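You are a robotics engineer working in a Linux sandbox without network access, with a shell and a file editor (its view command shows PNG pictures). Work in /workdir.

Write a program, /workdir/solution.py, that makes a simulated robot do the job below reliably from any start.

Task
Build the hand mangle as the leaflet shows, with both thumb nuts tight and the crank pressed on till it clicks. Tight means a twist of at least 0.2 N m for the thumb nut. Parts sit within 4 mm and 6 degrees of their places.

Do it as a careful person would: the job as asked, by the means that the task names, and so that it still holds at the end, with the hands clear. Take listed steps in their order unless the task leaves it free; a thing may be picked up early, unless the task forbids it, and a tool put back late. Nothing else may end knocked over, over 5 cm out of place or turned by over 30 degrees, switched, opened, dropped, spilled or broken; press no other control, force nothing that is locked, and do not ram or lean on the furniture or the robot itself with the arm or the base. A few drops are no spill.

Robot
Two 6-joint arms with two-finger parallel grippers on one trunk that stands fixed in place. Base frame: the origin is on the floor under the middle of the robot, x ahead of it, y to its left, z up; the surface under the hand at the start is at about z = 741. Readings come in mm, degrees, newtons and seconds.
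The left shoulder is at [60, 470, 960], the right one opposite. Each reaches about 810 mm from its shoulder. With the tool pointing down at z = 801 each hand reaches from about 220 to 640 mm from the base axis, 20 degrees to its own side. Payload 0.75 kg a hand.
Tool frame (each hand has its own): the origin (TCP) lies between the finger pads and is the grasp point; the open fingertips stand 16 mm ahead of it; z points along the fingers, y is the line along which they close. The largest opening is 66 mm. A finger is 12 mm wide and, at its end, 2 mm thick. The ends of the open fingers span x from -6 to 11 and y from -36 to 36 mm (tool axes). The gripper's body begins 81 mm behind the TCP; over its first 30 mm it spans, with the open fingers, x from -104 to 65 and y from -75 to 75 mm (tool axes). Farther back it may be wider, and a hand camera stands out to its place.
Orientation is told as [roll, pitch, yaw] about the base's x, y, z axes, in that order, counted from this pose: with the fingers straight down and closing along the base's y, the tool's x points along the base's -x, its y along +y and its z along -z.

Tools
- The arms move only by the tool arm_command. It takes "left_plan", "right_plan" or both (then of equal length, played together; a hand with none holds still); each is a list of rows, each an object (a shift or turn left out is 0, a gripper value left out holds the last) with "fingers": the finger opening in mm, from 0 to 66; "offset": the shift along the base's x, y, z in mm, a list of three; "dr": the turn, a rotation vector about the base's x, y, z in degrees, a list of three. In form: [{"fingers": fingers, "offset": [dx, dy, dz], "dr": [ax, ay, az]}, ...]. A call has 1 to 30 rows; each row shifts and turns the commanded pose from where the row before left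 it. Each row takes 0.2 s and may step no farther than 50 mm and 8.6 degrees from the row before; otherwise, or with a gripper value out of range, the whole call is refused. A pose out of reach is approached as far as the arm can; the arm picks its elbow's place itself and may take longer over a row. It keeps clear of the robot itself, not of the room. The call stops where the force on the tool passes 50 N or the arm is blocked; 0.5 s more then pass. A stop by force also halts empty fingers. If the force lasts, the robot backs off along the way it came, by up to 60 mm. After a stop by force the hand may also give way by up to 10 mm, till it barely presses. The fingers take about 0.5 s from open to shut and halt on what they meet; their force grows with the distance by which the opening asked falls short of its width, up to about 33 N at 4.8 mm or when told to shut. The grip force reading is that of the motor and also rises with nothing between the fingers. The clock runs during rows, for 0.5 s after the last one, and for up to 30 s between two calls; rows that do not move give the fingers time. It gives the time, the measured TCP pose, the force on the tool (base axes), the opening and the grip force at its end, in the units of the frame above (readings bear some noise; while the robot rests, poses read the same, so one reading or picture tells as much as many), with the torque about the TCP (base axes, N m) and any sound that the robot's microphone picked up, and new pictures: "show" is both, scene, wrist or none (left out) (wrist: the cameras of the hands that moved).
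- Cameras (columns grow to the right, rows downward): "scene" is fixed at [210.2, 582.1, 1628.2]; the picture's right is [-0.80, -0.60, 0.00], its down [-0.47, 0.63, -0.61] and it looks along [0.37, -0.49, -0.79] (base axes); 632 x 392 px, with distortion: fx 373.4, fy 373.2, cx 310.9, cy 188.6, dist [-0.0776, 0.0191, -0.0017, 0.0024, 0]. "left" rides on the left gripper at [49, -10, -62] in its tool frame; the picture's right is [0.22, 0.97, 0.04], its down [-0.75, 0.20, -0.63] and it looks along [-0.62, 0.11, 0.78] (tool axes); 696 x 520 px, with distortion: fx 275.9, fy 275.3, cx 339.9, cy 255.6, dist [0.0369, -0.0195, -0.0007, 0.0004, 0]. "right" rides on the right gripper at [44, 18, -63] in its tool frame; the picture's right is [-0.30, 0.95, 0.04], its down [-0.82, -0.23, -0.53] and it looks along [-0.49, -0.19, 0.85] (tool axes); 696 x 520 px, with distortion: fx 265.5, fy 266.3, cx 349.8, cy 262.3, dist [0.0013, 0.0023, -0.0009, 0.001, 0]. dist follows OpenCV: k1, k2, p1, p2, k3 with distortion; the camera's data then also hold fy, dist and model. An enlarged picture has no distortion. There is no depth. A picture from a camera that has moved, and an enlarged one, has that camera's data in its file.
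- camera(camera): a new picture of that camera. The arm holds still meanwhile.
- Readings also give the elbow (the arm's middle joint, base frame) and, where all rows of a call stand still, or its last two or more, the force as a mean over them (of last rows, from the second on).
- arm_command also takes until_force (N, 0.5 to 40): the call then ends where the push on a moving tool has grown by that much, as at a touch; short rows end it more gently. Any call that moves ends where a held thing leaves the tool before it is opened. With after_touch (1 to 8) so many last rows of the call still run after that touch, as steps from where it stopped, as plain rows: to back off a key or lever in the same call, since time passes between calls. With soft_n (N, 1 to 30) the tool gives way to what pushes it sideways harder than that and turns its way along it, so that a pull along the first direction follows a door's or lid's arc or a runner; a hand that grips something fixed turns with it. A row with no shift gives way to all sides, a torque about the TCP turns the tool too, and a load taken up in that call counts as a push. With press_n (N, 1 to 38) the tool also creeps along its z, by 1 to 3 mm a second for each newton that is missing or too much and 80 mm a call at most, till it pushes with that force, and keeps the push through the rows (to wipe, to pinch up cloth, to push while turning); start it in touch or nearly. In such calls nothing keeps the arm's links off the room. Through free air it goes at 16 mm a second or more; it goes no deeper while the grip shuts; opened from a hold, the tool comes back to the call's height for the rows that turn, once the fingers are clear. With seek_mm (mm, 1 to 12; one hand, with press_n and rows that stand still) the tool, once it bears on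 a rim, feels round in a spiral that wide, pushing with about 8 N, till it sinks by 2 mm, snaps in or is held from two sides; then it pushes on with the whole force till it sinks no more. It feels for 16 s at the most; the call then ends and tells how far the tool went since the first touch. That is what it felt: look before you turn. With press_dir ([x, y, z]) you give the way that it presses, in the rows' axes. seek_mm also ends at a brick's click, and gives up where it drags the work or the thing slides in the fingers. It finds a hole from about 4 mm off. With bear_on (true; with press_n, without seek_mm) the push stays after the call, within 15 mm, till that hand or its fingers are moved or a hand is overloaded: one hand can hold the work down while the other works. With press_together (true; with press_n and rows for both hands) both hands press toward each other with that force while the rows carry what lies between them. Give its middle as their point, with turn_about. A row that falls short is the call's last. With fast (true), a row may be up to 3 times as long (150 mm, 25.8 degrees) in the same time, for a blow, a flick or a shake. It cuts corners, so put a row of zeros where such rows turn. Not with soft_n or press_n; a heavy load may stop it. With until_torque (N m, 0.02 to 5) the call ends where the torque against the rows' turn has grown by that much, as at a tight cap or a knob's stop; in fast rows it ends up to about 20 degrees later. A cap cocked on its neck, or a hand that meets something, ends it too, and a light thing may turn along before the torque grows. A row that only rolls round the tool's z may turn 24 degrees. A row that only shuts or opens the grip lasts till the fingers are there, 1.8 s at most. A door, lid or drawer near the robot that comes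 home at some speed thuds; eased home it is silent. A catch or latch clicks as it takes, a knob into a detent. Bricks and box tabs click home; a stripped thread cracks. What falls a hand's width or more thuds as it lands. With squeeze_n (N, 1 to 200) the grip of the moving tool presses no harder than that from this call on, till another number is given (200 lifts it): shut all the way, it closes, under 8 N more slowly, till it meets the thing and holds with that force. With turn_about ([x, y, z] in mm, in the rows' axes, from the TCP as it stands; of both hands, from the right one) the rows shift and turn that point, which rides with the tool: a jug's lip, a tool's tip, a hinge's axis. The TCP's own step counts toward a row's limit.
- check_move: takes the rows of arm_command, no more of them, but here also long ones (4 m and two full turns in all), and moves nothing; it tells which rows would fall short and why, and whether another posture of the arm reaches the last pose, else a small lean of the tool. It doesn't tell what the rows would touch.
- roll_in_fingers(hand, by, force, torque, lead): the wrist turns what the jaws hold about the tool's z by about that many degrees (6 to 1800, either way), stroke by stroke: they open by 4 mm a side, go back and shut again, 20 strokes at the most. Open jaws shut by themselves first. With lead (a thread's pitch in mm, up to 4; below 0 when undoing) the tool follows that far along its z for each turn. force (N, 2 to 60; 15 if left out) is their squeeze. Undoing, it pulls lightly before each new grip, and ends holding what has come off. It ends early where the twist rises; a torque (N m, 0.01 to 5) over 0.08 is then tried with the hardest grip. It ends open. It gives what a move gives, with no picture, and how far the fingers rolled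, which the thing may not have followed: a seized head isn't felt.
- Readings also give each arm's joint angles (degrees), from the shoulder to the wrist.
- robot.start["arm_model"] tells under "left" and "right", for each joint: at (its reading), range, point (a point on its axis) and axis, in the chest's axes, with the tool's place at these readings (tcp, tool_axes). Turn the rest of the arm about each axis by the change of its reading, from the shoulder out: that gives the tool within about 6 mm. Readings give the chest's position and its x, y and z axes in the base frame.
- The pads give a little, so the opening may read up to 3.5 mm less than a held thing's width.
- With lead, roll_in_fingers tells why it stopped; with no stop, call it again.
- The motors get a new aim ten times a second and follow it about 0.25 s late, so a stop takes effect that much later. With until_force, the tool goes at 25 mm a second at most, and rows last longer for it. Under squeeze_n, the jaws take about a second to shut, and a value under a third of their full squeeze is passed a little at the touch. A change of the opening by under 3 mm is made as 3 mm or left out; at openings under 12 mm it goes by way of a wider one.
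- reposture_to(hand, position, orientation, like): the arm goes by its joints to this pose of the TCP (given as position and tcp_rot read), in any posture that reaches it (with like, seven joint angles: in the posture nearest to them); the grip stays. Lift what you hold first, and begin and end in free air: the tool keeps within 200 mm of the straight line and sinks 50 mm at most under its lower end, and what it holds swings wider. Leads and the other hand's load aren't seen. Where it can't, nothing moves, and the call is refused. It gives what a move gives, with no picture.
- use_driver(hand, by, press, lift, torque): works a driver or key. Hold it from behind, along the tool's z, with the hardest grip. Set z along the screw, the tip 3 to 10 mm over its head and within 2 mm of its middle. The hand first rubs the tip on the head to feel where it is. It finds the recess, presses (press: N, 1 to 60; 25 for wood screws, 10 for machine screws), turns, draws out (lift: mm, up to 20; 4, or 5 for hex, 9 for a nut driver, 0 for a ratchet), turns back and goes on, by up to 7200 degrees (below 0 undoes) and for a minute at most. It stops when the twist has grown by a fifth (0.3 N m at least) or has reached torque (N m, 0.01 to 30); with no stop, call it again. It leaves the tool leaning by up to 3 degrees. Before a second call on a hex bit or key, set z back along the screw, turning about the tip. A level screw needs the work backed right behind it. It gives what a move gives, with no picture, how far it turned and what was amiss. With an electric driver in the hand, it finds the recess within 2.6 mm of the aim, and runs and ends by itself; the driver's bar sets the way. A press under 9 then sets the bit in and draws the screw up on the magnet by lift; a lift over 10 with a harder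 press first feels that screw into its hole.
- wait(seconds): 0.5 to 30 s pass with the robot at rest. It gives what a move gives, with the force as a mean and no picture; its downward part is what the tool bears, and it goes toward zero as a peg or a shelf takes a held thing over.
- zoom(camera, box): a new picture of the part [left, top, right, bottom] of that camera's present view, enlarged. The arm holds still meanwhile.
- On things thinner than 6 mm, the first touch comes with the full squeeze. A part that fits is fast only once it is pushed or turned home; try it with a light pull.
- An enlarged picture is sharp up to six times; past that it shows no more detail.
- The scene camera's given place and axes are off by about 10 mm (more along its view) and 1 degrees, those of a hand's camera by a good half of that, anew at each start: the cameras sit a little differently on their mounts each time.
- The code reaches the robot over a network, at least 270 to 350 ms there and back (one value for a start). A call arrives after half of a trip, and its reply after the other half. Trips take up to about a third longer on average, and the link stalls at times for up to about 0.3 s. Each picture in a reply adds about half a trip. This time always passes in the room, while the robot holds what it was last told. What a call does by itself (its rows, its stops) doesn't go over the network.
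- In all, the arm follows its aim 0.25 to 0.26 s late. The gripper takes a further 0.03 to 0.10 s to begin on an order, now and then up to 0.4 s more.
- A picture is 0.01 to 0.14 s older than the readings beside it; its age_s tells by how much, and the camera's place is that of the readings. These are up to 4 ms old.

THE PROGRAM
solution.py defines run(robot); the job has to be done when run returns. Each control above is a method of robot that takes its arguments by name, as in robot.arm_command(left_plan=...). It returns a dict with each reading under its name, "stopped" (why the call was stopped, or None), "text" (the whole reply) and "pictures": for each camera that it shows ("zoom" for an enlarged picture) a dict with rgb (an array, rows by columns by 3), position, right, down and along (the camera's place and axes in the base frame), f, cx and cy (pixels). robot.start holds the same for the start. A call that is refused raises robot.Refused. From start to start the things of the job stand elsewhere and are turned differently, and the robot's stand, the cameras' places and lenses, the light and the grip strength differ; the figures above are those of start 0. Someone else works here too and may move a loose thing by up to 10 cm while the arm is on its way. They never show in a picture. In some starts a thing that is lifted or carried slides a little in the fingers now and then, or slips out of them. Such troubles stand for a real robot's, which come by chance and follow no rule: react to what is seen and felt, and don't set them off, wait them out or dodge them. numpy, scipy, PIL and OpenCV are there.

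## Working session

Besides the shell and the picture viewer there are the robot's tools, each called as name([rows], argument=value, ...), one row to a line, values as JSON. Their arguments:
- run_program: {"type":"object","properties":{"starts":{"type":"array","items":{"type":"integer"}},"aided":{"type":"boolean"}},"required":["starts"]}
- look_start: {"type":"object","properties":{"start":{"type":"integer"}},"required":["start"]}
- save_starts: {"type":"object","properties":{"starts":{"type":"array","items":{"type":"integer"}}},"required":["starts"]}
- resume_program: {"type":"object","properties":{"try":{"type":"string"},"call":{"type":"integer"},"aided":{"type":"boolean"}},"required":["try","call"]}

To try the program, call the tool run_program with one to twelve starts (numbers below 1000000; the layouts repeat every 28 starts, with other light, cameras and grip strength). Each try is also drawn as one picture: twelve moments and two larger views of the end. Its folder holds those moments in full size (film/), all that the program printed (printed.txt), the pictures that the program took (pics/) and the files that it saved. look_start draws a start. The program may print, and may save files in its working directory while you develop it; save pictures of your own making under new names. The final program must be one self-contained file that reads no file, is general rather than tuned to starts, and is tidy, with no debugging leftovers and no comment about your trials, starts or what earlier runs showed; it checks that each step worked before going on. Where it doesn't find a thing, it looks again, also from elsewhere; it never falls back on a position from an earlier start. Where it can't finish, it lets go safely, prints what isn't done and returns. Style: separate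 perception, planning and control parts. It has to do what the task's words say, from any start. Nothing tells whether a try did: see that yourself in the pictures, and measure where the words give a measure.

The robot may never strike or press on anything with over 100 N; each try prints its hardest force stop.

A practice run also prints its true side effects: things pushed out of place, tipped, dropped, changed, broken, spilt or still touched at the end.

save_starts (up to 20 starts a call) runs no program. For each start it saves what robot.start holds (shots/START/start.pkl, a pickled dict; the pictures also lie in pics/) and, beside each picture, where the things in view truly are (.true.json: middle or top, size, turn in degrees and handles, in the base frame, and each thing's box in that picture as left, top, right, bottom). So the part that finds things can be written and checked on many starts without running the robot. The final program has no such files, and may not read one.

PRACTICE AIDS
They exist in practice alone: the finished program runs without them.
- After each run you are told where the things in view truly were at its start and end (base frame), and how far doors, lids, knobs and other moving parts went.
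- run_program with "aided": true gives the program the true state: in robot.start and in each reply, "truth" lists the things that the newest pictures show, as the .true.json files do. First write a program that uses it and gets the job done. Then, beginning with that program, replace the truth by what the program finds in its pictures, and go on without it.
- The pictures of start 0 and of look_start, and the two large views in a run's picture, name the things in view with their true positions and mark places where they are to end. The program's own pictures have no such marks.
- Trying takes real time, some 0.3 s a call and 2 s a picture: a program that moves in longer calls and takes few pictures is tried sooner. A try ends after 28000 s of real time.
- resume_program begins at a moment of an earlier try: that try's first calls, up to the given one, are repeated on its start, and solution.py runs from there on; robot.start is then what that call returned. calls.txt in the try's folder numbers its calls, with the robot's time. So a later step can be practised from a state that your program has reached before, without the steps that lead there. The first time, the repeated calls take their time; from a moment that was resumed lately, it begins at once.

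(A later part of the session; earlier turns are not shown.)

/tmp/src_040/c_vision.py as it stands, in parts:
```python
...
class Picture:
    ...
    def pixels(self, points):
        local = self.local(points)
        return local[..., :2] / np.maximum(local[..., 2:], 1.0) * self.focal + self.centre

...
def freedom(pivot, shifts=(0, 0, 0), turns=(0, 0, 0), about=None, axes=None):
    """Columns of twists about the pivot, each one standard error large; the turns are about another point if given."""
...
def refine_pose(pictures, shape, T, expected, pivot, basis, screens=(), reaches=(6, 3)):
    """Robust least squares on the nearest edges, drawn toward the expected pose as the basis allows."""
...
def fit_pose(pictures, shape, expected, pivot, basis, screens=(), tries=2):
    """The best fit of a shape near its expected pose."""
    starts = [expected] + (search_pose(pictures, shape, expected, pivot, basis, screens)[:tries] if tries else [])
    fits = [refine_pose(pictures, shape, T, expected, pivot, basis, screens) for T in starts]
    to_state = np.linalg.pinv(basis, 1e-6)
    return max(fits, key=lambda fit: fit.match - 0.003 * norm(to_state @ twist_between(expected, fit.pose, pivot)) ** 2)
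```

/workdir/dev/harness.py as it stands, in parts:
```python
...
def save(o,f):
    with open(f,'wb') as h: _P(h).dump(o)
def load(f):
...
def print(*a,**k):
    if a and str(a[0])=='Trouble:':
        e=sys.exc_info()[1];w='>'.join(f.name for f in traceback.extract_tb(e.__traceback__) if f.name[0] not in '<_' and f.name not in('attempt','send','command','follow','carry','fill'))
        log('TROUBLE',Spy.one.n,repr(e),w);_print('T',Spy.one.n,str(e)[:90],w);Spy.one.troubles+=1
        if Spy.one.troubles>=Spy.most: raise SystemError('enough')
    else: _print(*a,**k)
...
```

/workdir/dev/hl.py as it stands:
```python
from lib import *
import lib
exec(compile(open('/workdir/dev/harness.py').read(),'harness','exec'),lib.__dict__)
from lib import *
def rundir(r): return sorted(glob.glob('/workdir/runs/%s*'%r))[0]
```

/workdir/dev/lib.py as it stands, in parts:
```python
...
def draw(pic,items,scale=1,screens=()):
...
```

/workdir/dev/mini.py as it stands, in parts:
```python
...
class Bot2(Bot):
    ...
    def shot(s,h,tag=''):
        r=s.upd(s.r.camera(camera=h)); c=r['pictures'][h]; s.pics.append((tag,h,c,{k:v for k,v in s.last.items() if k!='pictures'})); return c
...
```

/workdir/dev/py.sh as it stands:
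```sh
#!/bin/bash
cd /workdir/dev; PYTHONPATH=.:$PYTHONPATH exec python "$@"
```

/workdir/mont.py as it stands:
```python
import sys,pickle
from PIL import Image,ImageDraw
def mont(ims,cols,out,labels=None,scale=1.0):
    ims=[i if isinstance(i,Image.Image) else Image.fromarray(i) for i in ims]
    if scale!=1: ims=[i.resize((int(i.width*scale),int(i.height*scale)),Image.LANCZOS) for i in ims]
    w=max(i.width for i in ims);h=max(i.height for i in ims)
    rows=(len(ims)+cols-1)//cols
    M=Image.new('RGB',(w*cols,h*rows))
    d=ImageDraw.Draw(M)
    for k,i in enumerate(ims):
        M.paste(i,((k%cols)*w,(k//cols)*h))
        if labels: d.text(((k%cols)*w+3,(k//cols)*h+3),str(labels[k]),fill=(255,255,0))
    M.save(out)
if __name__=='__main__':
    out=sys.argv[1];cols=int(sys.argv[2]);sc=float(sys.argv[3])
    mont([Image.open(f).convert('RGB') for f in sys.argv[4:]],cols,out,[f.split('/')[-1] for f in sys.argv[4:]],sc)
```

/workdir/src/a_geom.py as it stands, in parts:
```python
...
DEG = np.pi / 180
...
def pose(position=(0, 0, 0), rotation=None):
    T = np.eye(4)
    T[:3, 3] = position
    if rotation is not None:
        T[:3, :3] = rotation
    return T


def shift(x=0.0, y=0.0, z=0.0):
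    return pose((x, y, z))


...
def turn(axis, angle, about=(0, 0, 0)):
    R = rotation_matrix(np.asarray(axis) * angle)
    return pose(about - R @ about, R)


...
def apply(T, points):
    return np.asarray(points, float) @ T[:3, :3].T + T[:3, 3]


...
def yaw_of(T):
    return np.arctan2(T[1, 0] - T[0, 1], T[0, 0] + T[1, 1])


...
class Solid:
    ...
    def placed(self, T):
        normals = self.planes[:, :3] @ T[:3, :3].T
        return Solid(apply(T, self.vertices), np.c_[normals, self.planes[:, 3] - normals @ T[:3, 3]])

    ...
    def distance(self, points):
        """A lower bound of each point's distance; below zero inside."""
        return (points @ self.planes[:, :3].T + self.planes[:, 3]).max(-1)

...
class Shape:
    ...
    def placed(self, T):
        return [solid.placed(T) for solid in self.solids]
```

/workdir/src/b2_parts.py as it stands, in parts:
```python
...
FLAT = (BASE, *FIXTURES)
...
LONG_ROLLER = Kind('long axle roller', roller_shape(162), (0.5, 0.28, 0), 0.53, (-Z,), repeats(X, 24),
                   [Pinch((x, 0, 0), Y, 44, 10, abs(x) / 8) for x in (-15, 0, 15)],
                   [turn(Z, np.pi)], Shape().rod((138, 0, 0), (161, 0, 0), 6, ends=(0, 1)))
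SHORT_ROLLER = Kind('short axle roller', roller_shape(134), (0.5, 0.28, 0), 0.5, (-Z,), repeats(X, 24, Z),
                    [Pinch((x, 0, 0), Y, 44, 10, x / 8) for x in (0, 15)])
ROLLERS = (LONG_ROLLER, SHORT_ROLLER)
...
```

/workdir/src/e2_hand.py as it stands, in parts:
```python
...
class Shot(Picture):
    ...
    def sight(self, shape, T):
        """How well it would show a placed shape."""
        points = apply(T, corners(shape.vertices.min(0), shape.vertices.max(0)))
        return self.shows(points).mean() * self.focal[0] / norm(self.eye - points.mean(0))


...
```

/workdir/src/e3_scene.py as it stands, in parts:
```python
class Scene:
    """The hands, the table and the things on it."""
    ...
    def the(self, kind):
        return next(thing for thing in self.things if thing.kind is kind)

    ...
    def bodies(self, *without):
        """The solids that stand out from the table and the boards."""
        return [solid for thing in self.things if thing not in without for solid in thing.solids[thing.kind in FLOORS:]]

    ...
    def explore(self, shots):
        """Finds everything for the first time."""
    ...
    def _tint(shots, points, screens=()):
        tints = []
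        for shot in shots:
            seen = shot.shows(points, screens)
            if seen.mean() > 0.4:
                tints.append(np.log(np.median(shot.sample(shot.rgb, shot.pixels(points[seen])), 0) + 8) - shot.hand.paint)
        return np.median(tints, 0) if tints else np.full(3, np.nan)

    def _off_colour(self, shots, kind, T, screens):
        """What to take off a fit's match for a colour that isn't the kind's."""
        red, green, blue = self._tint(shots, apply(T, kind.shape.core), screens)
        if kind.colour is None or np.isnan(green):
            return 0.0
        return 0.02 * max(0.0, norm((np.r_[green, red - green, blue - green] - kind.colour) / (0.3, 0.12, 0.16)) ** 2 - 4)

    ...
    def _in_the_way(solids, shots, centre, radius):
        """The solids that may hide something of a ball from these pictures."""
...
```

```bash
cd /workdir; ls runs/053_start44 | grep -E "^survey|^look" | head -20 | tr '\n' ' '; cat dev/harness.py; cat dev/lib.py | head -40; head -c 2500 runs/053_start44/log.txt
```

```text
look_0060.pkl look_0062.pkl look_0066.pkl look_0068.pkl look_0073.pkl look_0076.pkl look_0078.pkl look_0082.pkl look_0085.pkl look_0090.pkl look_0094.pkl look_0096.pkl look_0100.pkl look_0102.pkl look_0107.pkl look_0110.pkl look_0112.pkl look_0116.pkl look_0118.pkl look_0123.pkl # executed after src in the same namespace
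import pickle,time,os,sys,traceback,resource
np.set_printoptions(precision=1,suppress=True,linewidth=200)
KINDS={k.name:k for k in STOCK+[BASE,TABLE]}
CLASSES={n:c for n,c in list(globals().items()) if isinstance(c,type) and n in 'Job Arm Servo Scene Hand Thing Frame Joints Estimate Linkage Gripper Solid Shape Seat Pinch Shot Picture Fit Carry Stop Track'.split()}
class _P(pickle.Pickler):
    def persistent_id(s,o):
        if isinstance(o,Kind): return ('k',o.name)
        if isinstance(o,type) and CLASSES.get(o.__name__) is o: return ('c',o.__name__)
        if isinstance(o,(Spy,type({}.values()))): return ('r',0)
        if isinstance(o,np.ndarray) and o.dtype==np.uint8 and o.ndim==3: return ('j',cv2.imencode('.jpg',o,[cv2.IMWRITE_JPEG_QUALITY,96,cv2.IMWRITE_JPEG_SAMPLING_FACTOR,cv2.IMWRITE_JPEG_SAMPLING_FACTOR_444])[1].tobytes())
class _U(pickle.Unpickler):
    def persistent_load(s,p):
        return KINDS[p[1]] if p[0]=='k' else CLASSES[p[1]] if p[0]=='c' else Spy.one if p[0]=='r' else cv2.imdecode(np.frombuffer(p[1],np.uint8),1)
def save(o,f):
    with open(f,'wb') as h: _P(h).dump(o)
def load(f):
    o=_U(open(f,'rb')).load();S=o.scene if isinstance(o,Job) else o[0]
    for h in S.hands.values():
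        h.__dict__.setdefault('wedged',False)
        if h.joints.parent is None:
            h.joints.parent=S.estimate.add(Frame(None,shift(*h.linkage.shoulder)),errors(3,(.45,.45,0)))
            for t in S.lying(): S.estimate.loosen({t:1},t.middle,freedom(t.middle,(0,0,5)));S.ground(t)
    for t in S.things: t.__dict__.setdefault('missed',False);t.__dict__.setdefault('failed_grips',[])
    return o
def log(*a):
    if Spy.one: print(*a,file=Spy.one.file,flush=True)
    else: print(*a)
D6=np.r_[1,1,1,[1/DEG]*3]
def tw4(t): return '%.1f,%.1f,%.1f'%tuple(t[:3])+(' r%.1f'%(norm(t[3:])/DEG) if norm(t[3:])>.7*DEG else '')
class Spy:
    one=None;troubles=0;most=5
    def __init__(s,robot,n=0):
        s.robot,s.n,s.start,s.Refused,s.truth,s.t=robot,n,robot.start,robot.Refused,[],0;s.file=open('log.txt','w');Spy.one=s
    def __getattr__(s,name):
        def call(**k):
            s.n+=1;r=getattr(s.robot,name)(**k);s.t=r.get('time_s',s.t)
            with open('calls.pkl','ab') as f: pickle.dump((s.n,name,k,{a:b if a!='pictures' else {c:{x:y for x,y in d.items() if x!='rgb'} for c,d in b.items()} for a,b in r.items()}),f)
            if r.get('pictures'): s.truth=r.get('truth') or []
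            if 'time_s' in r:
                for h in ('left','right'):
                    if h+'_plan' in k or k.get('hand')==h:
                        rows=k.get(h+'_plan',[]);o={a:b for a,b in k.items() if '_plan' not in a}
                        snd={a:b for a,b in r.items() if not a.startswith(('left','right','chest')) and a not in('text','time_s','truth','pictures','stops so far') and b and not a.startswith('stopped ')}
                        log('  #%d %s%d'%(s.n,h[0].upper(),len(rows)),'z%.0f'%r[h+'_position'][2],'F%.0f'%r[h+'_ft_force'][2],'w%.1f'%r[h+'_gripper_width'] if any('fingers' in x for x in rows) else '',o or '',snd or '',r['text'][:300] if name!='arm_command' else '')
            return r
        return call
def short(t): return t.kind.name.split()[0 if 'bear' in t.kind.name or 'roll' in t.kind.name else -1]
def truth_err(S,t):
    L=[x for x in (Spy.one.truth if Spy.one else []) if x['name'].endswith(t.kind.name) and 'centre' in x]
    if not L: return ''
    x=min(L,key=lambda x:norm(t.middle-x['centre']));e=t.middle-x['centre']
    return 'e(%.0f,%.0f,%.0f)'%tuple(e) if norm(e)<40 else 'e?'
def patch(cls,name):
    def deco(f):
        old=getattr(cls,name) if isinstance(cls,type) else globals()[name]
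        new=lambda *a,**k:f(old,*a,**k)
        setattr(cls,name,new) if isinstance(cls,type) else globals().__setitem__(name,new)
    return deco
_fits=[];_notes=[]
@patch(None,'fit_pose')
def _(old,*a,**k):
    f=old(*a,**k);_fits.append(f);del _fits[:-3];return f
@patch(Scene,'refit')
def _(old,S,shot,t,*a,**k):
    del _fits[:];before=inverse(shot.hand.tool_at(shot.reading))@t.pose;v=old(S,shot,t,*a,**k)
    if v is not None:
        tw=twist_between(before,inverse(shot.hand.tool_at(shot.reading))@t.pose,apply(before,t.kind.shape.middle))
        _notes.append((t,'%s%s %s/%d'%(short(t),'*' if t.holder else '','>'.join(dict.fromkeys('%d'%(100*f.match) for f in _fits)),_fits[0].count)+(' d%.1f,%.1f'%(norm(tw[:3]),norm(tw[3:])/DEG) if norm(tw*D6)>.8 else '')));del _notes[:-30]
    return v
@patch(Scene,'observe')
def _(old,S,shot,*wanted):
    n=Spy.one.n if Spy.one else 0
    if n: save((S,shot,wanted),'look_%04d.pkl'%n)
    del _notes[:];t=time.process_time();r=old(S,shot,*wanted)
    log('  #%d'%n,' | '.join(s+(' '+truth_err(S,th) if th in wanted[:1] else '') for th,s in _notes));return r
@patch(Arm,'push')
def _(old,arm,*tools,**k):
    old(arm,*tools,**k);log('      off',tw4(twist_between(tools[-1],arm.hand.tool.pose,tools[-1][:3,3])))
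@patch(Arm,'run_up')
def _(old,arm,T,o):
    old(arm,T,o);log('      offR',tw4(twist_between(T,arm.hand.tool.pose,T[:3,3])))
@patch(Servo,'learn')
def _(old,sv,q):
    with open('calls.pkl','ab') as f: pickle.dump((Spy.one.n,'learn',dict(mass=sv.state[-1]),{}),f)
    old(sv,q)
@patch(Servo,'carry')
def _(old,sv,m):
    with open('calls.pkl','ab') as f: pickle.dump((Spy.one.n,'carry',dict(mass=m),{}),f)
    old(sv,m)
@patch(Track,'miss')
def _(old,tr):
    m=old(tr);log('      miss %.1f h %.1f'%(m,tr.height()-tr.length),tw4(twist_between(tr.part(tr.height()),tr.thing.pose,tr.thing.pose[:3,3])));return m
for _n in ('pick','put'):
    @patch(None,_n)
    def _(old,arm,t,c,_n=_n):
        log(_n.upper(),short(t),arm.hand.name,'pinch',c.pinch.point,'skew',np.array(c.source.skew)/DEG,'lean %d/%d'%(lean_of((t.pose@c.grip)[:3,2])/DEG,lean_of((c.goal@c.grip)[:3,2])/DEG),'from',t.pose[:3,3],'to',c.goal[:3,3],'seat' if c.stop.seat else 'table','t%d'%Spy.one.t)
        r=old(arm,t,c)
        if t.seat: log('   seated',twist_between(t.kind.alike(t.seat.place,t.local),t.local,t.local[:3,3])*D6)
        return r
def checkpoint(job,label):
    save(job,'ck_%04d.pkl'%Spy.one.n);log('CK',Spy.one.n,label)
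@patch(Job,'carry')
def _(old,job,t,*a,**k):
    checkpoint(job,short(t));return old(job,t,*a,**k)
_print=print
def print(*a,**k):
    if a and str(a[0])=='Trouble:':
        e=sys.exc_info()[1];w='>'.join(f.name for f in traceback.extract_tb(e.__traceback__) if f.name[0] not in '<_' and f.name not in('attempt','send','command','follow','carry','fill'))
        log('TROUBLE',Spy.one.n,repr(e),w);_print('T',Spy.one.n,str(e)[:90],w);Spy.one.troubles+=1
        if Spy.one.troubles>=Spy.most: raise SystemError('enough')
    else: _print(*a,**k)
for _n in('survey','tighten','hang','make_room'):
    @patch(Job,_n)
    def _(old,job,*a,_n=_n):
        checkpoint(job,_n);return old(job,*a)
for _n in('explore','find_anew'):
    @patch(Scene,_n)
    def _(old,S,shots,*a,_n=_n):
        if a and not a[0] and not S.missing(): return []
        if Spy.one: save((S,shots,*a),'survey_%04d.pkl'%Spy.one.n)
        was=list(S.things);r=old(S,shots,*a)
        log('SURVEY gone',[(short(t),t.middle) for t in was if t not in S.things],'new',[(short(t),t.middle,int(t.tilt/DEG)) for t in S.things if was and t not in was],'missing',[k.name for k in Counter(STOCK)-Counter(t.kind for t in S.things)]);return r
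@patch(None,'hand_over')
def _(old,a,b,t,g,k):
    log('HANDOVER',short(t),a.hand.name,g.pinch.point,k.pinch.point);old(a,b,t,g,k)
@patch(None,'swing')
def _(old,arm,cr,c,a):
    log('SWING',arm.hand.name,c.pinch.point,'%.0f by %.0f'%(swing_of(cr)/DEG,a/DEG));old(arm,cr,c,a)
@patch(None,'slide_base')
def _(old,arms,S,g):
    b=S.the(BASE);f=lambda T:np.r_[T[:2,3],yaw_of(T)/DEG];log('SLIDE',f(b.pose),f(g));old(arms,S,g);log('SLID',f(b.pose))
def harness(robot,script,ck=None):
    spy=Spy(robot,int(ck[-8:-4]) if ck else 0);job=load(ck) if ck else Job(spy)
    for a,b in zip(sum(job.steps,[]),sum(leaflet_steps(),[])): a.__dict__.update(b.__dict__)
    for a in job.arms.values(): a.pair=job.arms.values()
    try: script(job)
    except Exception: e=sys.exc_info()[1];print(repr(e),[(f.name,f.lineno) for f in traceback.extract_tb(e.__traceback__) if f.name[0] not in '<_'],traceback.extract_tb(e.__traceback__)[-1].line)
    _print(list(job.undone())[:3]);checkpoint(job,'end');print('calls',spy.n,'time',spy.t,'cpu %d'%time.process_time(),'MB',resource.getrusage(0).ru_maxrss//1024)
@patch(Track,'arrived')
def _(old,tr,*a):
    r=old(tr,*a);A=inverse(tr.anchor.pose);T=A@tr.thing.pose
    log('      arrived',r,'h %.1f'%tr.height(),twist_between(A@tr.part(0),T,apply(T,tr.thing.kind.shape.middle))*D6);return r
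import glob,pickle,sys,os,time
sys.path.insert(0,'/workdir')
def _load():
    for f in sorted(glob.glob('/workdir/src/*.py')):
        exec(compile(open(f).read(),f,'exec'),globals())
_load()
from mont import mont
np.set_printoptions(precision=2,suppress=True,linewidth=170)
def campose(c):
    A=np.array([c['right'],c['down'],c['along']],float).T
    u,_,v=np.linalg.svd(A)
    return pose(c['position'],u@v)
def draw(pic,items,scale=1,screens=()):
    im=pic.rgb.copy()
    if scale!=1: im=cv2.resize(im,None,fx=scale,fy=scale,interpolation=cv2.INTER_CUBIC)
    for it in items:
        sh,T=it[:2];col=it[2] if len(it)>2 else (0,255,255)
        o=Outline(pic,sh,T,screens,900)
        for u in (o.pixels+.5)*scale-.5:
            x,y=int(round(u[0])),int(round(u[1]))
            if 0<=y<im.shape[0] and 0<=x<im.shape[1]: im[y,x]=col
    return im
def fit_params(make,g,obs,free,iters=4,reach=5,verbose=True):
    """obs: list of [pictures, T, screens]; joint pose+parameter fit. make(g)->Shape"""
    for it in range(iters):
        sh=make(g);H=np.eye(len(free))*0.3;b=np.zeros(len(free))
        alt=[]
        for k in free:
            g2=dict(g);g2[k]+=0.01;alt.append(make(g2))
        for o in obs:
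            pics,T,scr=o;pv=apply(T,sh.middle)
            f=refine_pose(pics,sh,T,T,pv,freedom(pv,3,2),scr,reaches=(reach,));T=o[1]=f.pose
            Js=[];rs=[];ws=[]
            for p in pics:
                ol=Outline(p,sh,T,scr,900)
                if len(ol)==0: continue
                eye=apply(inverse(T),p.eye);E=sh.edges(eye)
                from scipy.spatial import cKDTree
                idx=cKDTree(E[:,:3]).query(apply(inverse(T),ol.points))[1]
                J=ol.jacobian(pv);cols=[]
CK 0 survey
  #1 L13 z1096 F3    
  #2 R6 z1100 F2    
  #3 R12 z1068 F3    
  #5 R5 z1097 F-6    
  #7 R12 z1069 F-3    
  #9 R20 z1061 F2    
  #11 R12 z1042 F-3    
  #13 R6 z1104 F-4    
  #15 R7 z1039 F3    
  #17 R7 z1051 F1    
  #19 R30 z1079 F-4    
  #21 R12 z1099 F3    
  #22 L13 z1062 F-4    
  #24 L8 z1042 F-3    
  #26 L3 z1032 F1    
  #28 L14 z1029 F0    
  #30 L11 z1049 F3    
  #32 L10 z1079 F-3    
  #34 L10 z1100 F2    
  #36 L8 z1102 F-4    
SURVEY gone [] new [] missing ['short axle roller']
  #37 L12 z976 F-5    
  #39 L10 z979 F-2    
  #41 L26 z1002 F-1    
  #43 L9 z1103 F3    
  #44 R21 z944 F-2    
  #46 R12 z946 F2    
  #48 R26 z932 F3    
  #50 R27 z909 F2    
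  #52 R6 z900 F-4    
  #54 R6 z907 F2    
SURVEY gone [] new [('short', array([606., 341., 770.]), 0)] missing []
CK 55 make_room
CK 55 red
  #56 R30 z1100 F3    
  #57 R3 z1102 F2    
PICK red left pinch (0, -14, 34) skew [0. 0.] lean 29/29 from [410.7 -75.8 742.7] to [539.9 455.  742.8] table t164
  #58 L1 z1101 F4 w43.9   
  #59 L16 z854 F1    
  #60 base 72/282 d1.4,0.0 | red 91/304 d1.2,0.3 e(3,7,-2) | black 87/143
  #61 L3 z818 F2    
      off 1.3,1.4,0.9
  #62 base 55/242 | red 93/373 e(2,8,-2) | black 87/292 d1.1,3.2 | black 79/147
  #63 L5 z791 F2    
      off -0.2,0.6,-0.5
  #64 L1 z791 F1 w29.2   
  #65 L4 z820 F-6    
      off -0.2,0.9,-3.4
  #66 base 74/327 | red* 87/343 e(3,8,-1) | black 88/313 | black 75/106
PUT red left pinch (0, -14, 34) skew [0. 0.] lean 29/30 from [410.5 -75.2 773.2] to [539.9 455.  743.2] table t178
  #67 L17 z818 F2    
  #68 red* 84/346 e(-6,10,-1) | short 83/268 d1.3,0.1
  #69 L5 z787 F9    
      off 2.0,-0.4,3.7
      arrived True h -0.3 [ 2.1 -0.5 -0.3 -0.2 -0.2  0.3]
  #70 L1 z788 F-6    
  #71 L1 z788 F-5 w44.3   
  #72 L6 z840 F-5    
      off 1.3,-0.7,-0.1
  #73 red 90/382 d3.7,0.7 e(-5,10,-2) | short 77/272
CK 73 black
PICK black left pinch (0, -14, 13) skew [0. 0.] lean 7/7 from [345.7 -32.8 742.9] to [676.1 413.  743.2] table t191
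  #74 L30 z838 F0    
  #75 L12 z846 F0    
  #76 black 85/289 d0.4,0.9 e(2,6,-1)
  #77 L4 z801 F2    
      off 0.4,0.2,-0.1
  #78 black 82/291 e(2,6,-1)
  #79 L5 z770 F3    
      off -0.5,-0.3,-0.9
  #80 L1 z770 F4 w29.2   
  #81 L4 z804 F-4    
      off 1.5,-0.3,0.8
  #82 black* 82/247 d0.4,0.7 e(2,7,-1)
PUT black left pinch (0, -14, 13) skew [0. 0.] lean 8/6 from [347.6 -32.5 778.1] to [676.1 413.  743.2] table t212
  #83 L30 z1019 F-2    
  #84 L13 z800 F1    
  #85 black* 83/247 e(
```

```bash
cd /workdir/dev; ls ../runs/053_start44/survey*; cat > /tmp/x.py <<'E'
from hl import *
S,shots,*_=load('/workdir/runs/053_start44/survey_0055.pkl')
L=S.the(LONG_ROLLER);print(L.pose[:3,3],L.pose[:3,0])
T2=shift(606,341,770)@pose(rotation=L.pose[:3,:3])
c=(L.pose[:3,3]+T2[:3,3])/2
sh=sorted(shots,key=lambda s:-s.sight(LONG_ROLLER.shape,T2))[:6]
ims=[]
for s in sh:
    im=draw(s,[(LONG_ROLLER.mark,L.pose,(255,0,0))],2)
    u=(s.pixels(c[None])[0]*2).astype(int);x=np.clip(u[0]-300,0,im.shape[1]-600);y=np.clip(u[1]-250,0,im.shape[0]-500)
    ims.append(im[y:y+500,x:x+600])
cv2.imwrite('/workdir/m.png',np.vstack([np.hstack(ims[:3]),np.hstack(ims[3:])])[...,::-1])
E
./py.sh /tmp/x.py; grep -nE "long|short" ../runs/053_start44/log.txt | grep -E "PICK|PUT|HAND" | cut -c1-200
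```

```text
../runs/053_start44/survey_0036.pkl
../runs/053_start44/survey_0055.pkl
[564.5 276.5 770.3] [-0.9  0.4  0. ]
476:PICK long left pinch (0, 0, 0) skew [0. 0.] lean 0/29 from [564.5 276.9 771.4] to [410.6 -26.6 820.9] seat t641
491:PUT long left pinch (0, 0, 0) skew [0. 0.] lean 0/29 from [532.9 289.2 813.5] to [410.6 -26.6 820.9] seat t656
619:PICK short left pinch (0, 0, 0) skew [0. 0.] lean 26/26 from [605.8 341.7 771.9] to [410.9 -26.6 864.7] seat t784
632:PUT short left pinch (0, 0, 0) skew [0. 0.] lean 28/36 from [611.2 339.4 811.8] to [410.9 -26.6 864.7] seat t799
```

View /workdir/m.png

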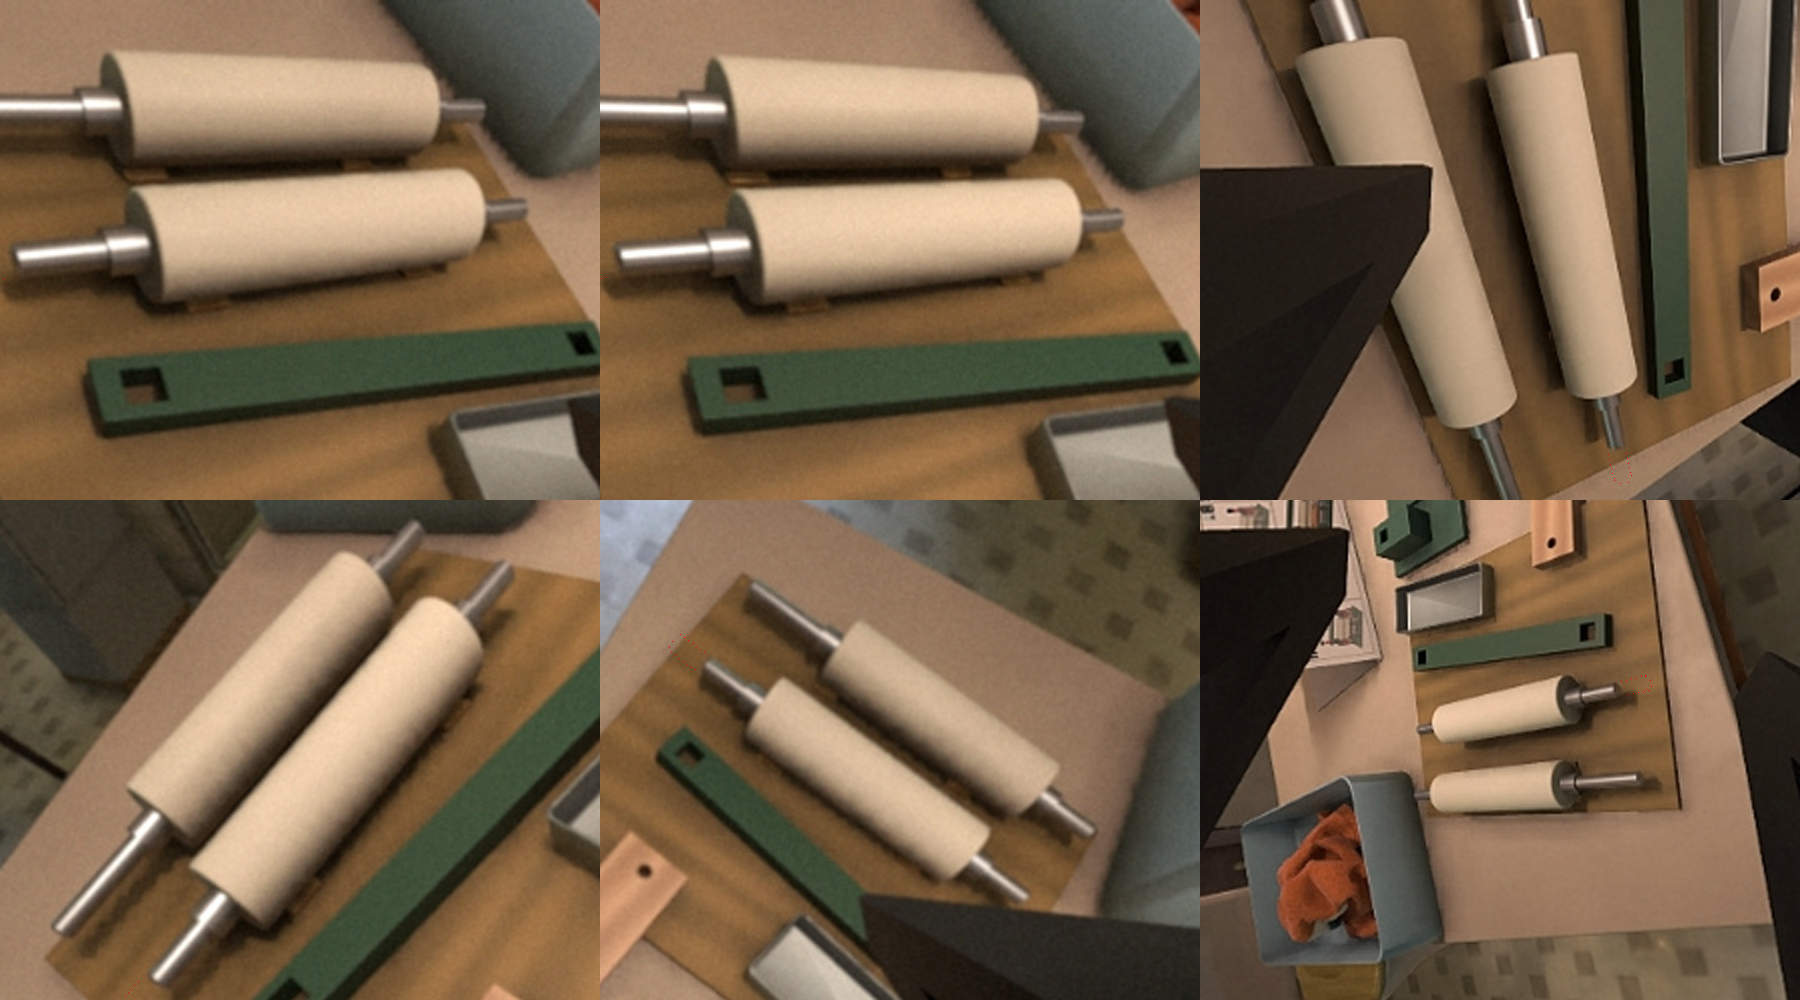

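```bash
cd /workdir/dev; cat > /tmp/x.py <<'E'
from hl import *
S,shots,*_=load('/workdir/runs/053_start44/survey_0036.pkl')
old=Scene._try_out
def t(self,shots,kind,T,others,least):
    f,m=old(self,shots,kind,T,others,least)
    if kind in ROLLERS:
        shape=kind.shape;pivot=apply(T,shape.middle)
        sh=sorted(shots,key=lambda shot:-shot.sight(shape,T))[:5]
        sc=self._in_the_way(others,sh,pivot,shape.radius)
        ff=fit_pose(sh,shape,T,pivot,freedom(pivot,(2,2,1.2),min(6,200/shape.radius)),sc,1)
        print(kind.name,T[:3,3],T[:2,0],'least',least,'off %.2f'%self._off_colour(sh,kind,T,sc),'in %.1f'%min([s.distance(apply(T,shape.core)).min() for s in sc]+[99]),'fit %.2f/%d'%(ff.match,ff.count),'merit %.2f'%m,self._tint(sh,apply(T,shape.core),sc)*100)
    return f,m
Scene._try_out=t
S.explore(shots)
for t in S.things:
    if t.kind in FLAT: print(t.kind.name,t.pose[:3,3],yaw_of(t.pose)/DEG)
E
./py.sh /tmp/x.py | head -30
```

```text
long axle roller [605.  338.7 772.4] [-0.9  0.4] least 0.47 off 0.00 in 99.0 fit 0.46/694 merit 0.00 [88.  58.2 62.5]
long axle roller [562.9 276.8 772.4] [ 0.9 -0.3] least 0.47 off 0.00 in 99.0 fit 0.56/909 merit 0.43 [87.9 61.8 63.5]
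long axle roller [565.  278.7 772.4] [-0.9  0.4] least 0.47 off 0.00 in 99.0 fit 0.43/940 merit 0.00 [92.5 66.7 68.1]
long axle roller [606.9 340.8 772.4] [ 0.9 -0.3] least 0.47 off 0.00 in 99.0 fit 0.41/676 merit 0.00 [71.3 36.9 39.2]
short axle roller [608.  344.  772.4] [-0.9  0.3] least 0.47 off 0.00 in 44.7 fit 0.46/594 merit 0.00 [87.4 61.3 62.5]
short axle roller [588.  308.  766.4] [-0.8  0.6] least 0.47 off 0.07 in 0.6 fit 0.32/480 merit 0.00 [ 22.6 -18.4 -34.8]
short axle roller [552.  248.  766.4] [-0.8  0.5] least 0.47 off 0.03 in -15.4 fit 0.27/569 merit 0.00 [ 36.3  -2.1 -23.9]
short axle roller [716.  -64.  772.4] [0.4 0.9] least 0.47 off 0.00 in -11.9 fit 0.23/616 merit 0.00 [75.1 45.6 50.2]
short axle roller [608.  344.  771.7] [-0.9  0.3] least 0.47 off 0.00 in 44.6 fit 0.47/590 merit 0.00 [87.4 60.8 62.8]
short axle roller [596.  320.  765.7] [-0.8  0.5] least 0.47 off 0.01 in 8.6 fit 0.26/552 merit 0.00 [ 36.8  -1.  -17.7]
short axle roller [900.  228.  771.7] [-1.   0.2] least 0.47 off 0.00 in 99.0 fit 0.20/615 merit 0.00 [28.5 17.4 27.6]
short axle roller [792.  376.  765.7] [0.4 0.9] least 0.47 off 0.07 in 68.2 fit 0.22/548 merit 0.00 [ -9.3 -22.3 -12.7]
short axle roller [608.  344.  771.7] [-0.9  0.3] least 0.47 off 0.00 in 44.6 fit 0.47/590 merit 0.00 [87.4 60.8 62.8]
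short axle roller [596.  320.  765.7] [-0.8  0.5] least 0.47 off 0.01 in 8.6 fit 0.25/549 merit 0.00 [ 36.8  -1.  -17.7]
short axle roller [900.  228.  771.7] [-1.   0.2] least 0.47 off 0.00 in 99.0 fit 0.20/615 merit 0.00 [28.5 17.4 27.6]
short axle roller [792.  376.  765.7] [0.4 0.9] least 0.47 off 0.07 in 68.2 fit 0.23/549 merit 0.00 [ -9.3 -22.3 -12.7]
short axle roller [876.  232.  771.7] [1. 0.] least 0.47 off 0.00 in 83.4 fit 0.19/662 merit 0.00 [25.   6.  11.8]
short axle roller [ 424.  -516.   771.7] [-1.   0.2] least 0.47 off 0.00 in 5.4 fit 0.24/720 merit 0.00 [69.  28.4 15.8]
short axle roller [816.  368.  771.7] [0.1 1. ] least 0.47 off 0.03 in 82.1 fit 0.20/531 merit 0.00 [14.   3.  19.1]
short axle roller [812.  252.  771.7] [-0.9  0.3] least 0.47 off 0.00 in 59.3 fit 0.31/591 merit 0.00 [22.3  1.5  7.8]
short axle roller [756.  264.  765.7] [-0.9  0.3] least 0.47 off 0.00 in 37.1 fit 0.25/656 merit 0.00 [20.9 -4.8 -0.1]
short axle roller [804.  548.  765.7] [0.2 1. ] least 0.47 off 0.06 in 99.0 fit 0.25/537 merit 0.00 [ -2.3 -24.4 -36.2]
short axle roller [728.  264.  771.7] [-0.9  0.3] least 0.47 off 0.00 in 25.9 fit 0.23/664 merit 0.00 [20.5 -6.4 -0.7]
short axle roller [568.  364.  765.7] [-0.9  0.5] least 0.47 off 0.00 in 38.2 fit 0.24/635 merit 0.00 [76.5 42.6 44.3]
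short axle roller [420.  452.  765.7] [0.2 1. ] least 0.47 off 0.00 in 18.6 fit 0.19/729 merit 0.00 [68.2 34.2 35.4]
short axle roller [508.  352.  765.7] [-0.9  0.3] least 0.47 off 0.00 in 20.8 fit 0.21/664 merit 0.00 [ 35.9  -2.1 -10.7]
short axle roller [ 484.  -528.   771.7] [-1.   0.2] least 0.47 off 0.00 in 4.4 fit 0.17/739 merit 0.00 [75.3 38.1 37.2]
short axle roller [924.  224.  771.7] [-1.   0.2] least 0.47 off 0.00 in 99.0 fit 0.21/573 merit 0.00 [29.3 18.3 28.6]
SURVEY gone [] new [] missing ['short axle roller']
base [547.1 -89.9 742.9] -109.0454016720103
```

```bash
cd /workdir; ls runs/*/survey_003*.pkl | sed 's/runs\///; s/\/survey.*//' | tr '\n' ' '; sed -n '/^class Fit/,$p' src/c_vision.py
```

```text
041_start0 041_start1 041_start13 041_start3 041_start4 041_start5 041_start7 042_start3 042_start4 042_start6 042_start8 051_start10 051_start11 051_start12 051_start9 052_start14 052_start15 052_start16 052_start17 053_start18 053_start19 053_start42 053_start44 class Fit:
    """A pose found in pictures, and their evidence on a further twist about the pivot.

    match is the share of the shape's outline that the pictures bear out, count the number of points on it.
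    """
    pose: np.ndarray
    pivot: np.ndarray
    information: np.ndarray
    gradient: np.ndarray = 0.0
    match: float = 1.0
    count: int = 0

    def placed(self, T):
        R = block_diag(T[:3, :3], T[:3, :3])
        return Fit(T @ self.pose, apply(T, self.pivot), R @ self.information @ R.T, R @ self.gradient, self.match, self.count)


def freedom(pivot, shifts=(0, 0, 0), turns=(0, 0, 0), about=None, axes=None):
    """Columns of twists about the pivot, each one standard error large; the turns are about another point if given."""
    axes = np.eye(3) if axes is None else axes[:3, :3]
    lever = np.zeros(3) if about is None else pivot - about
    columns = [np.r_[size * axis, 0, 0, 0] for size, axis in zip(np.broadcast_to(shifts, 3), axes.T)]
    columns += [size * DEG * np.r_[np.cross(axis, lever), axis] for size, axis in zip(np.broadcast_to(turns, 3), axes.T)]
    return np.array(columns).T


def search_pose(pictures, shape, T, pivot, basis, screens=()):
    """The best poses within the basis' freedom, as far as that shows, by an annealed random search on blurred edges."""
    outlines = [outline for outline in (Outline(p, shape, T, screens, 160) for p in pictures) if len(outline)]
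    if not outlines:
        return []
    rng = np.random.default_rng(0)
    jacobian = np.concatenate([outline.jacobian(pivot) for outline in outlines]) @ basis
    _, gains, directions = np.linalg.svd(jacobian / np.sqrt(len(jacobian)), full_matrices=False)
    if gains[0] < 1.5:
        return []
    basis, gains = basis @ directions[gains >= 1.5].T, gains[gains >= 1.5]
    total = sum(outline.weights.sum() for outline in outlines)
    effort = int(np.clip(0.2 * np.prod(1 + gains / 3), 6, 24))
    cloud = rng.normal(size=(100 * effort, len(gains))) * 1.2
    cloud[0] = 0
    for spread in [s for s in (17, 9, 5) if s < gains[0]] + [3, 3, 1]:
        score = sum(outline.match(cloud @ basis.T, pivot, spread) for outline in outlines) / total
        score -= 0.004 * (cloud ** 2).sum(1)
        order = list(np.argsort(-score)[:600])
        leaders = []
        while order and len(leaders) < effort:
            leaders.append(cloud[order[0]])
            apart = norm((cloud[order] - leaders[-1]) * gains, axis=1) > 0.6 * spread + 1
            order = list(np.array(order)[apart])
        steps = np.minimum(0.35 * (spread + 1) / np.maximum(gains, 1e-6), 0.5)
        cloud = np.repeat(leaders, 50, 0)
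        cloud = np.r_[leaders, cloud + rng.normal(size=cloud.shape) * steps * rng.uniform(0.3, 1.2, (len(cloud), 1))]
    return [moved(T, basis @ leader, pivot) for leader in leaders]


def refine_pose(pictures, shape, T, expected, pivot, basis, screens=(), reaches=(6, 3)):
    """Robust least squares on the nearest edges, drawn toward the expected pose as the basis allows."""
    state = np.linalg.lstsq(basis, twist_between(expected, T, pivot), rcond=1e-6)[0]
    information, gradient, match, count = np.zeros((6, 6)), np.zeros(6), 0.0, 0
    for reach in reaches:
        T = moved(expected, basis @ state, pivot)
        outlines = [outline for outline in (Outline(p, shape, T, screens) for p in pictures) if len(outline)]
        if not outlines:
            break
        offsets, strengths = (np.concatenate(part) for part in zip(*(o.nearby_edges(reach) for o in outlines)))
        full = np.concatenate([o.jacobian(pivot) for o in outlines])
        weights = np.concatenate([o.weights for o in outlines])
        noise = np.hypot(0.5, 0.12 * norm(full[:, :3], axis=1))
        worth = np.concatenate([np.full(len(o), min(1.0, o.pitch / 25)) for o in outlines]) / noise ** 2
        jacobian, step, count = full @ basis, np.zeros(len(state)), len(full)
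        for width in np.geomspace(reach / 2, reach / 4, 7):
            error = offsets - (jacobian @ step)[:, None]
            likely = strengths * np.exp(-0.5 * (error / np.hypot(width, noise)[:, None]) ** 2)
            best = (np.arange(count), likely.argmax(1))
            trust = likely[best] * weights * worth
            system = jacobian.T @ (jacobian * trust[:, None]) + np.eye(len(state))
            step = np.linalg.solve(system, jacobian.T @ (trust * offsets[best]) - state)
        state = state + step
        information = full.T @ (full * trust[:, None])
        gradient = full.T @ (trust * (offsets[best] - jacobian @ step))
        match = likely[best] @ weights / weights.sum()
    return Fit(moved(expected, basis @ state, pivot), pivot, information, gradient, match, count)


def fit_pose(pictures, shape, expected, pivot, basis, screens=(), tries=2):
    """The best fit of a shape near its expected pose."""
    starts = [expected] + (search_pose(pictures, shape, expected, pivot, basis, screens)[:tries] if tries else [])
    fits = [refine_pose(pictures, shape, T, expected, pivot, basis, screens) for T in starts]
    to_state = np.linalg.pinv(basis, 1e-6)
    return max(fits, key=lambda fit: fit.match - 0.003 * norm(to_state @ twist_between(expected, fit.pose, pivot)) ** 2)
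```

```bash
cd /workdir/dev; cat > /tmp/x.py <<'E'
from hl import *
lib.log=lambda *a:None
rec=[]
old=Scene.search
def t(self,field,kind,*a,**k):
    f=old(self,field,kind,*a,**k)
    if kind in ROLLERS: rec.append('%s %s'%(kind.name[0],'%.2f'%f.match if f else '-'))
    return f
Scene.search=t
for k in ROLLERS: k.least_match=float(sys.argv[2])
for f in sorted(glob.glob('/workdir/runs/*/survey_003*.pkl'))[int(sys.argv[1])::2]:
    S,shots,*_=load(f);del rec[:]
    try: S.explore(shots)
    except Exception as e: print(f,repr(e));continue
    out=[]
    for r in S.things:
        if r.kind in ROLLERS:
            ev=np.zeros((2,2));ms=[]
            for s in shots:
                if r in s.fits:
                    fit=s.fits[r].placed(s.camera);ms.append(fit.match)
                    for n,T in enumerate((fit.pose,fit.pose@turn(Z,np.pi))):
                        sc=S._in_the_way(S.bodies(r),[s],r.middle,170)+SHORT_ROLLER.shape.placed(T)
                        m=refine_pose([s],LONG_ROLLER.mark,T,T,fit.pivot,freedom(fit.pivot,0.2,0.13),sc,(3,))
                        ev[n]+=m.count*m.match,m.count
            out.append('%s n%d m%.2f ends %s'%(r.kind.name[0],len(ms),np.median(ms),' '.join('%.2f/%d'%(a/max(b,1),b) for a,b in ev)))
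    print(f.split('/')[-2],rec,' | '.join(out),flush=True)
    save((S,shots),'/tmp/ex_%s.pkl'%f.split('/')[-2])
E
(./py.sh /tmp/x.py 0 0.43 > /tmp/a0 2>&1 &  ./py.sh /tmp/x.py 1 0.43 > /tmp/a1 2>&1; wait); sort /tmp/a0 /tmp/a1
```

```text
041_start0 ['l 0.65', 's 0.62'] l n5 m0.72 ends 0.69/35 0.06/48 | s n5 m0.69 ends 0.07/65 0.05/51
041_start1 ['l 0.56', 's 0.62'] l n5 m0.61 ends 0.60/52 0.06/52 | s n5 m0.65 ends 0.08/54 0.20/41
041_start13 ['l 0.58', 's 0.71'] l n5 m0.63 ends 0.66/59 0.35/18 | s n5 m0.72 ends 0.11/44 0.27/47
041_start3 ['l 0.62', 's 0.64'] l n5 m0.67 ends 0.67/66 0.16/46 | s n5 m0.71 ends 0.24/38 0.21/46
041_start4 ['l 0.61', 's 0.58'] l n5 m0.64 ends 0.55/69 0.11/20 | s n5 m0.55 ends 0.13/39 0.18/51
041_start5 ['l 0.61', 's 0.59'] l n5 m0.63 ends 0.69/32 0.17/15 | s n5 m0.72 ends 0.14/41 0.17/34
041_start7 ['l 0.59', 's 0.52'] l n5 m0.60 ends 0.57/55 0.04/57 | s n5 m0.65 ends 0.14/38 0.14/56
042_start3 ['l 0.60', 's 0.64'] l n5 m0.70 ends 0.67/66 0.10/45 | s n5 m0.71 ends 0.23/38 0.21/48
042_start4 ['l 0.60', 's 0.63'] l n5 m0.63 ends 0.59/73 0.13/20 | s n5 m0.67 ends 0.14/39 0.21/51
042_start6 ['l 0.56', 's 0.59'] l n5 m0.56 ends 0.68/45 0.13/35 | s n5 m0.70 ends 0.13/54 0.21/37
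042_start8 ['l 0.55', 's 0.65'] l n5 m0.58 ends 0.64/64 0.14/44 | s n5 m0.69 ends 0.11/97 0.10/53
051_start10 ['l 0.62', 's 0.61'] l n5 m0.62 ends 0.70/68 0.20/36 | s n5 m0.62 ends 0.09/59 0.15/42
051_start11 ['l 0.59', 's 0.61'] l n5 m0.70 ends 0.76/42 0.09/50 | s n5 m0.69 ends 0.12/87 0.09/38
051_start12 ['l 0.57', 's 0.64'] l n5 m0.55 ends 0.77/44 0.30/12 | s n5 m0.70 ends 0.08/39 0.10/63
051_start9 ['l 0.58', 's 0.58'] l n5 m0.60 ends 0.59/47 0.09/40 | s n5 m0.64 ends 0.05/52 0.06/83
052_start14 ['l 0.51', 's 0.54'] l n5 m0.65 ends 0.60/73 0.36/3 | s n5 m0.54 ends 0.15/74 0.05/30
052_start15 ['l 0.53', 's 0.57'] l n5 m0.58 ends 0.62/38 0.07/25 | s n5 m0.62 ends 0.12/35 0.10/84
052_start16 ['l 0.48', 's 0.48'] l n5 m0.56 ends 0.59/55 0.16/22 | s n5 m0.56 ends 0.08/93 0.06/66
052_start17 ['l 0.56', 's 0.59'] l n5 m0.62 ends 0.76/64 0.10/37 | s n5 m0.67 ends 0.11/83 0.08/53
053_start18 ['l 0.57', 's 0.69'] l n5 m0.73 ends 0.57/55 0.14/57 | s n5 m0.70 ends 0.10/49 0.09/78
053_start19 ['l 0.59', 's 0.60'] l n5 m0.65 ends 0.70/74 0.13/29 | s n5 m0.64 ends 0.11/62 0.13/45
053_start42 ['l 0.55', 's 0.56'] l n5 m0.54 ends 0.65/53 0.24/6 | s n5 m0.62 ends 0.14/55 0.16/26
053_start44 ['l 0.46', 's 0.57'] l n5 m0.51 ends 0.55/58 0.18/28 | s n5 m0.64 ends 0.09/65 0.10/35
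```

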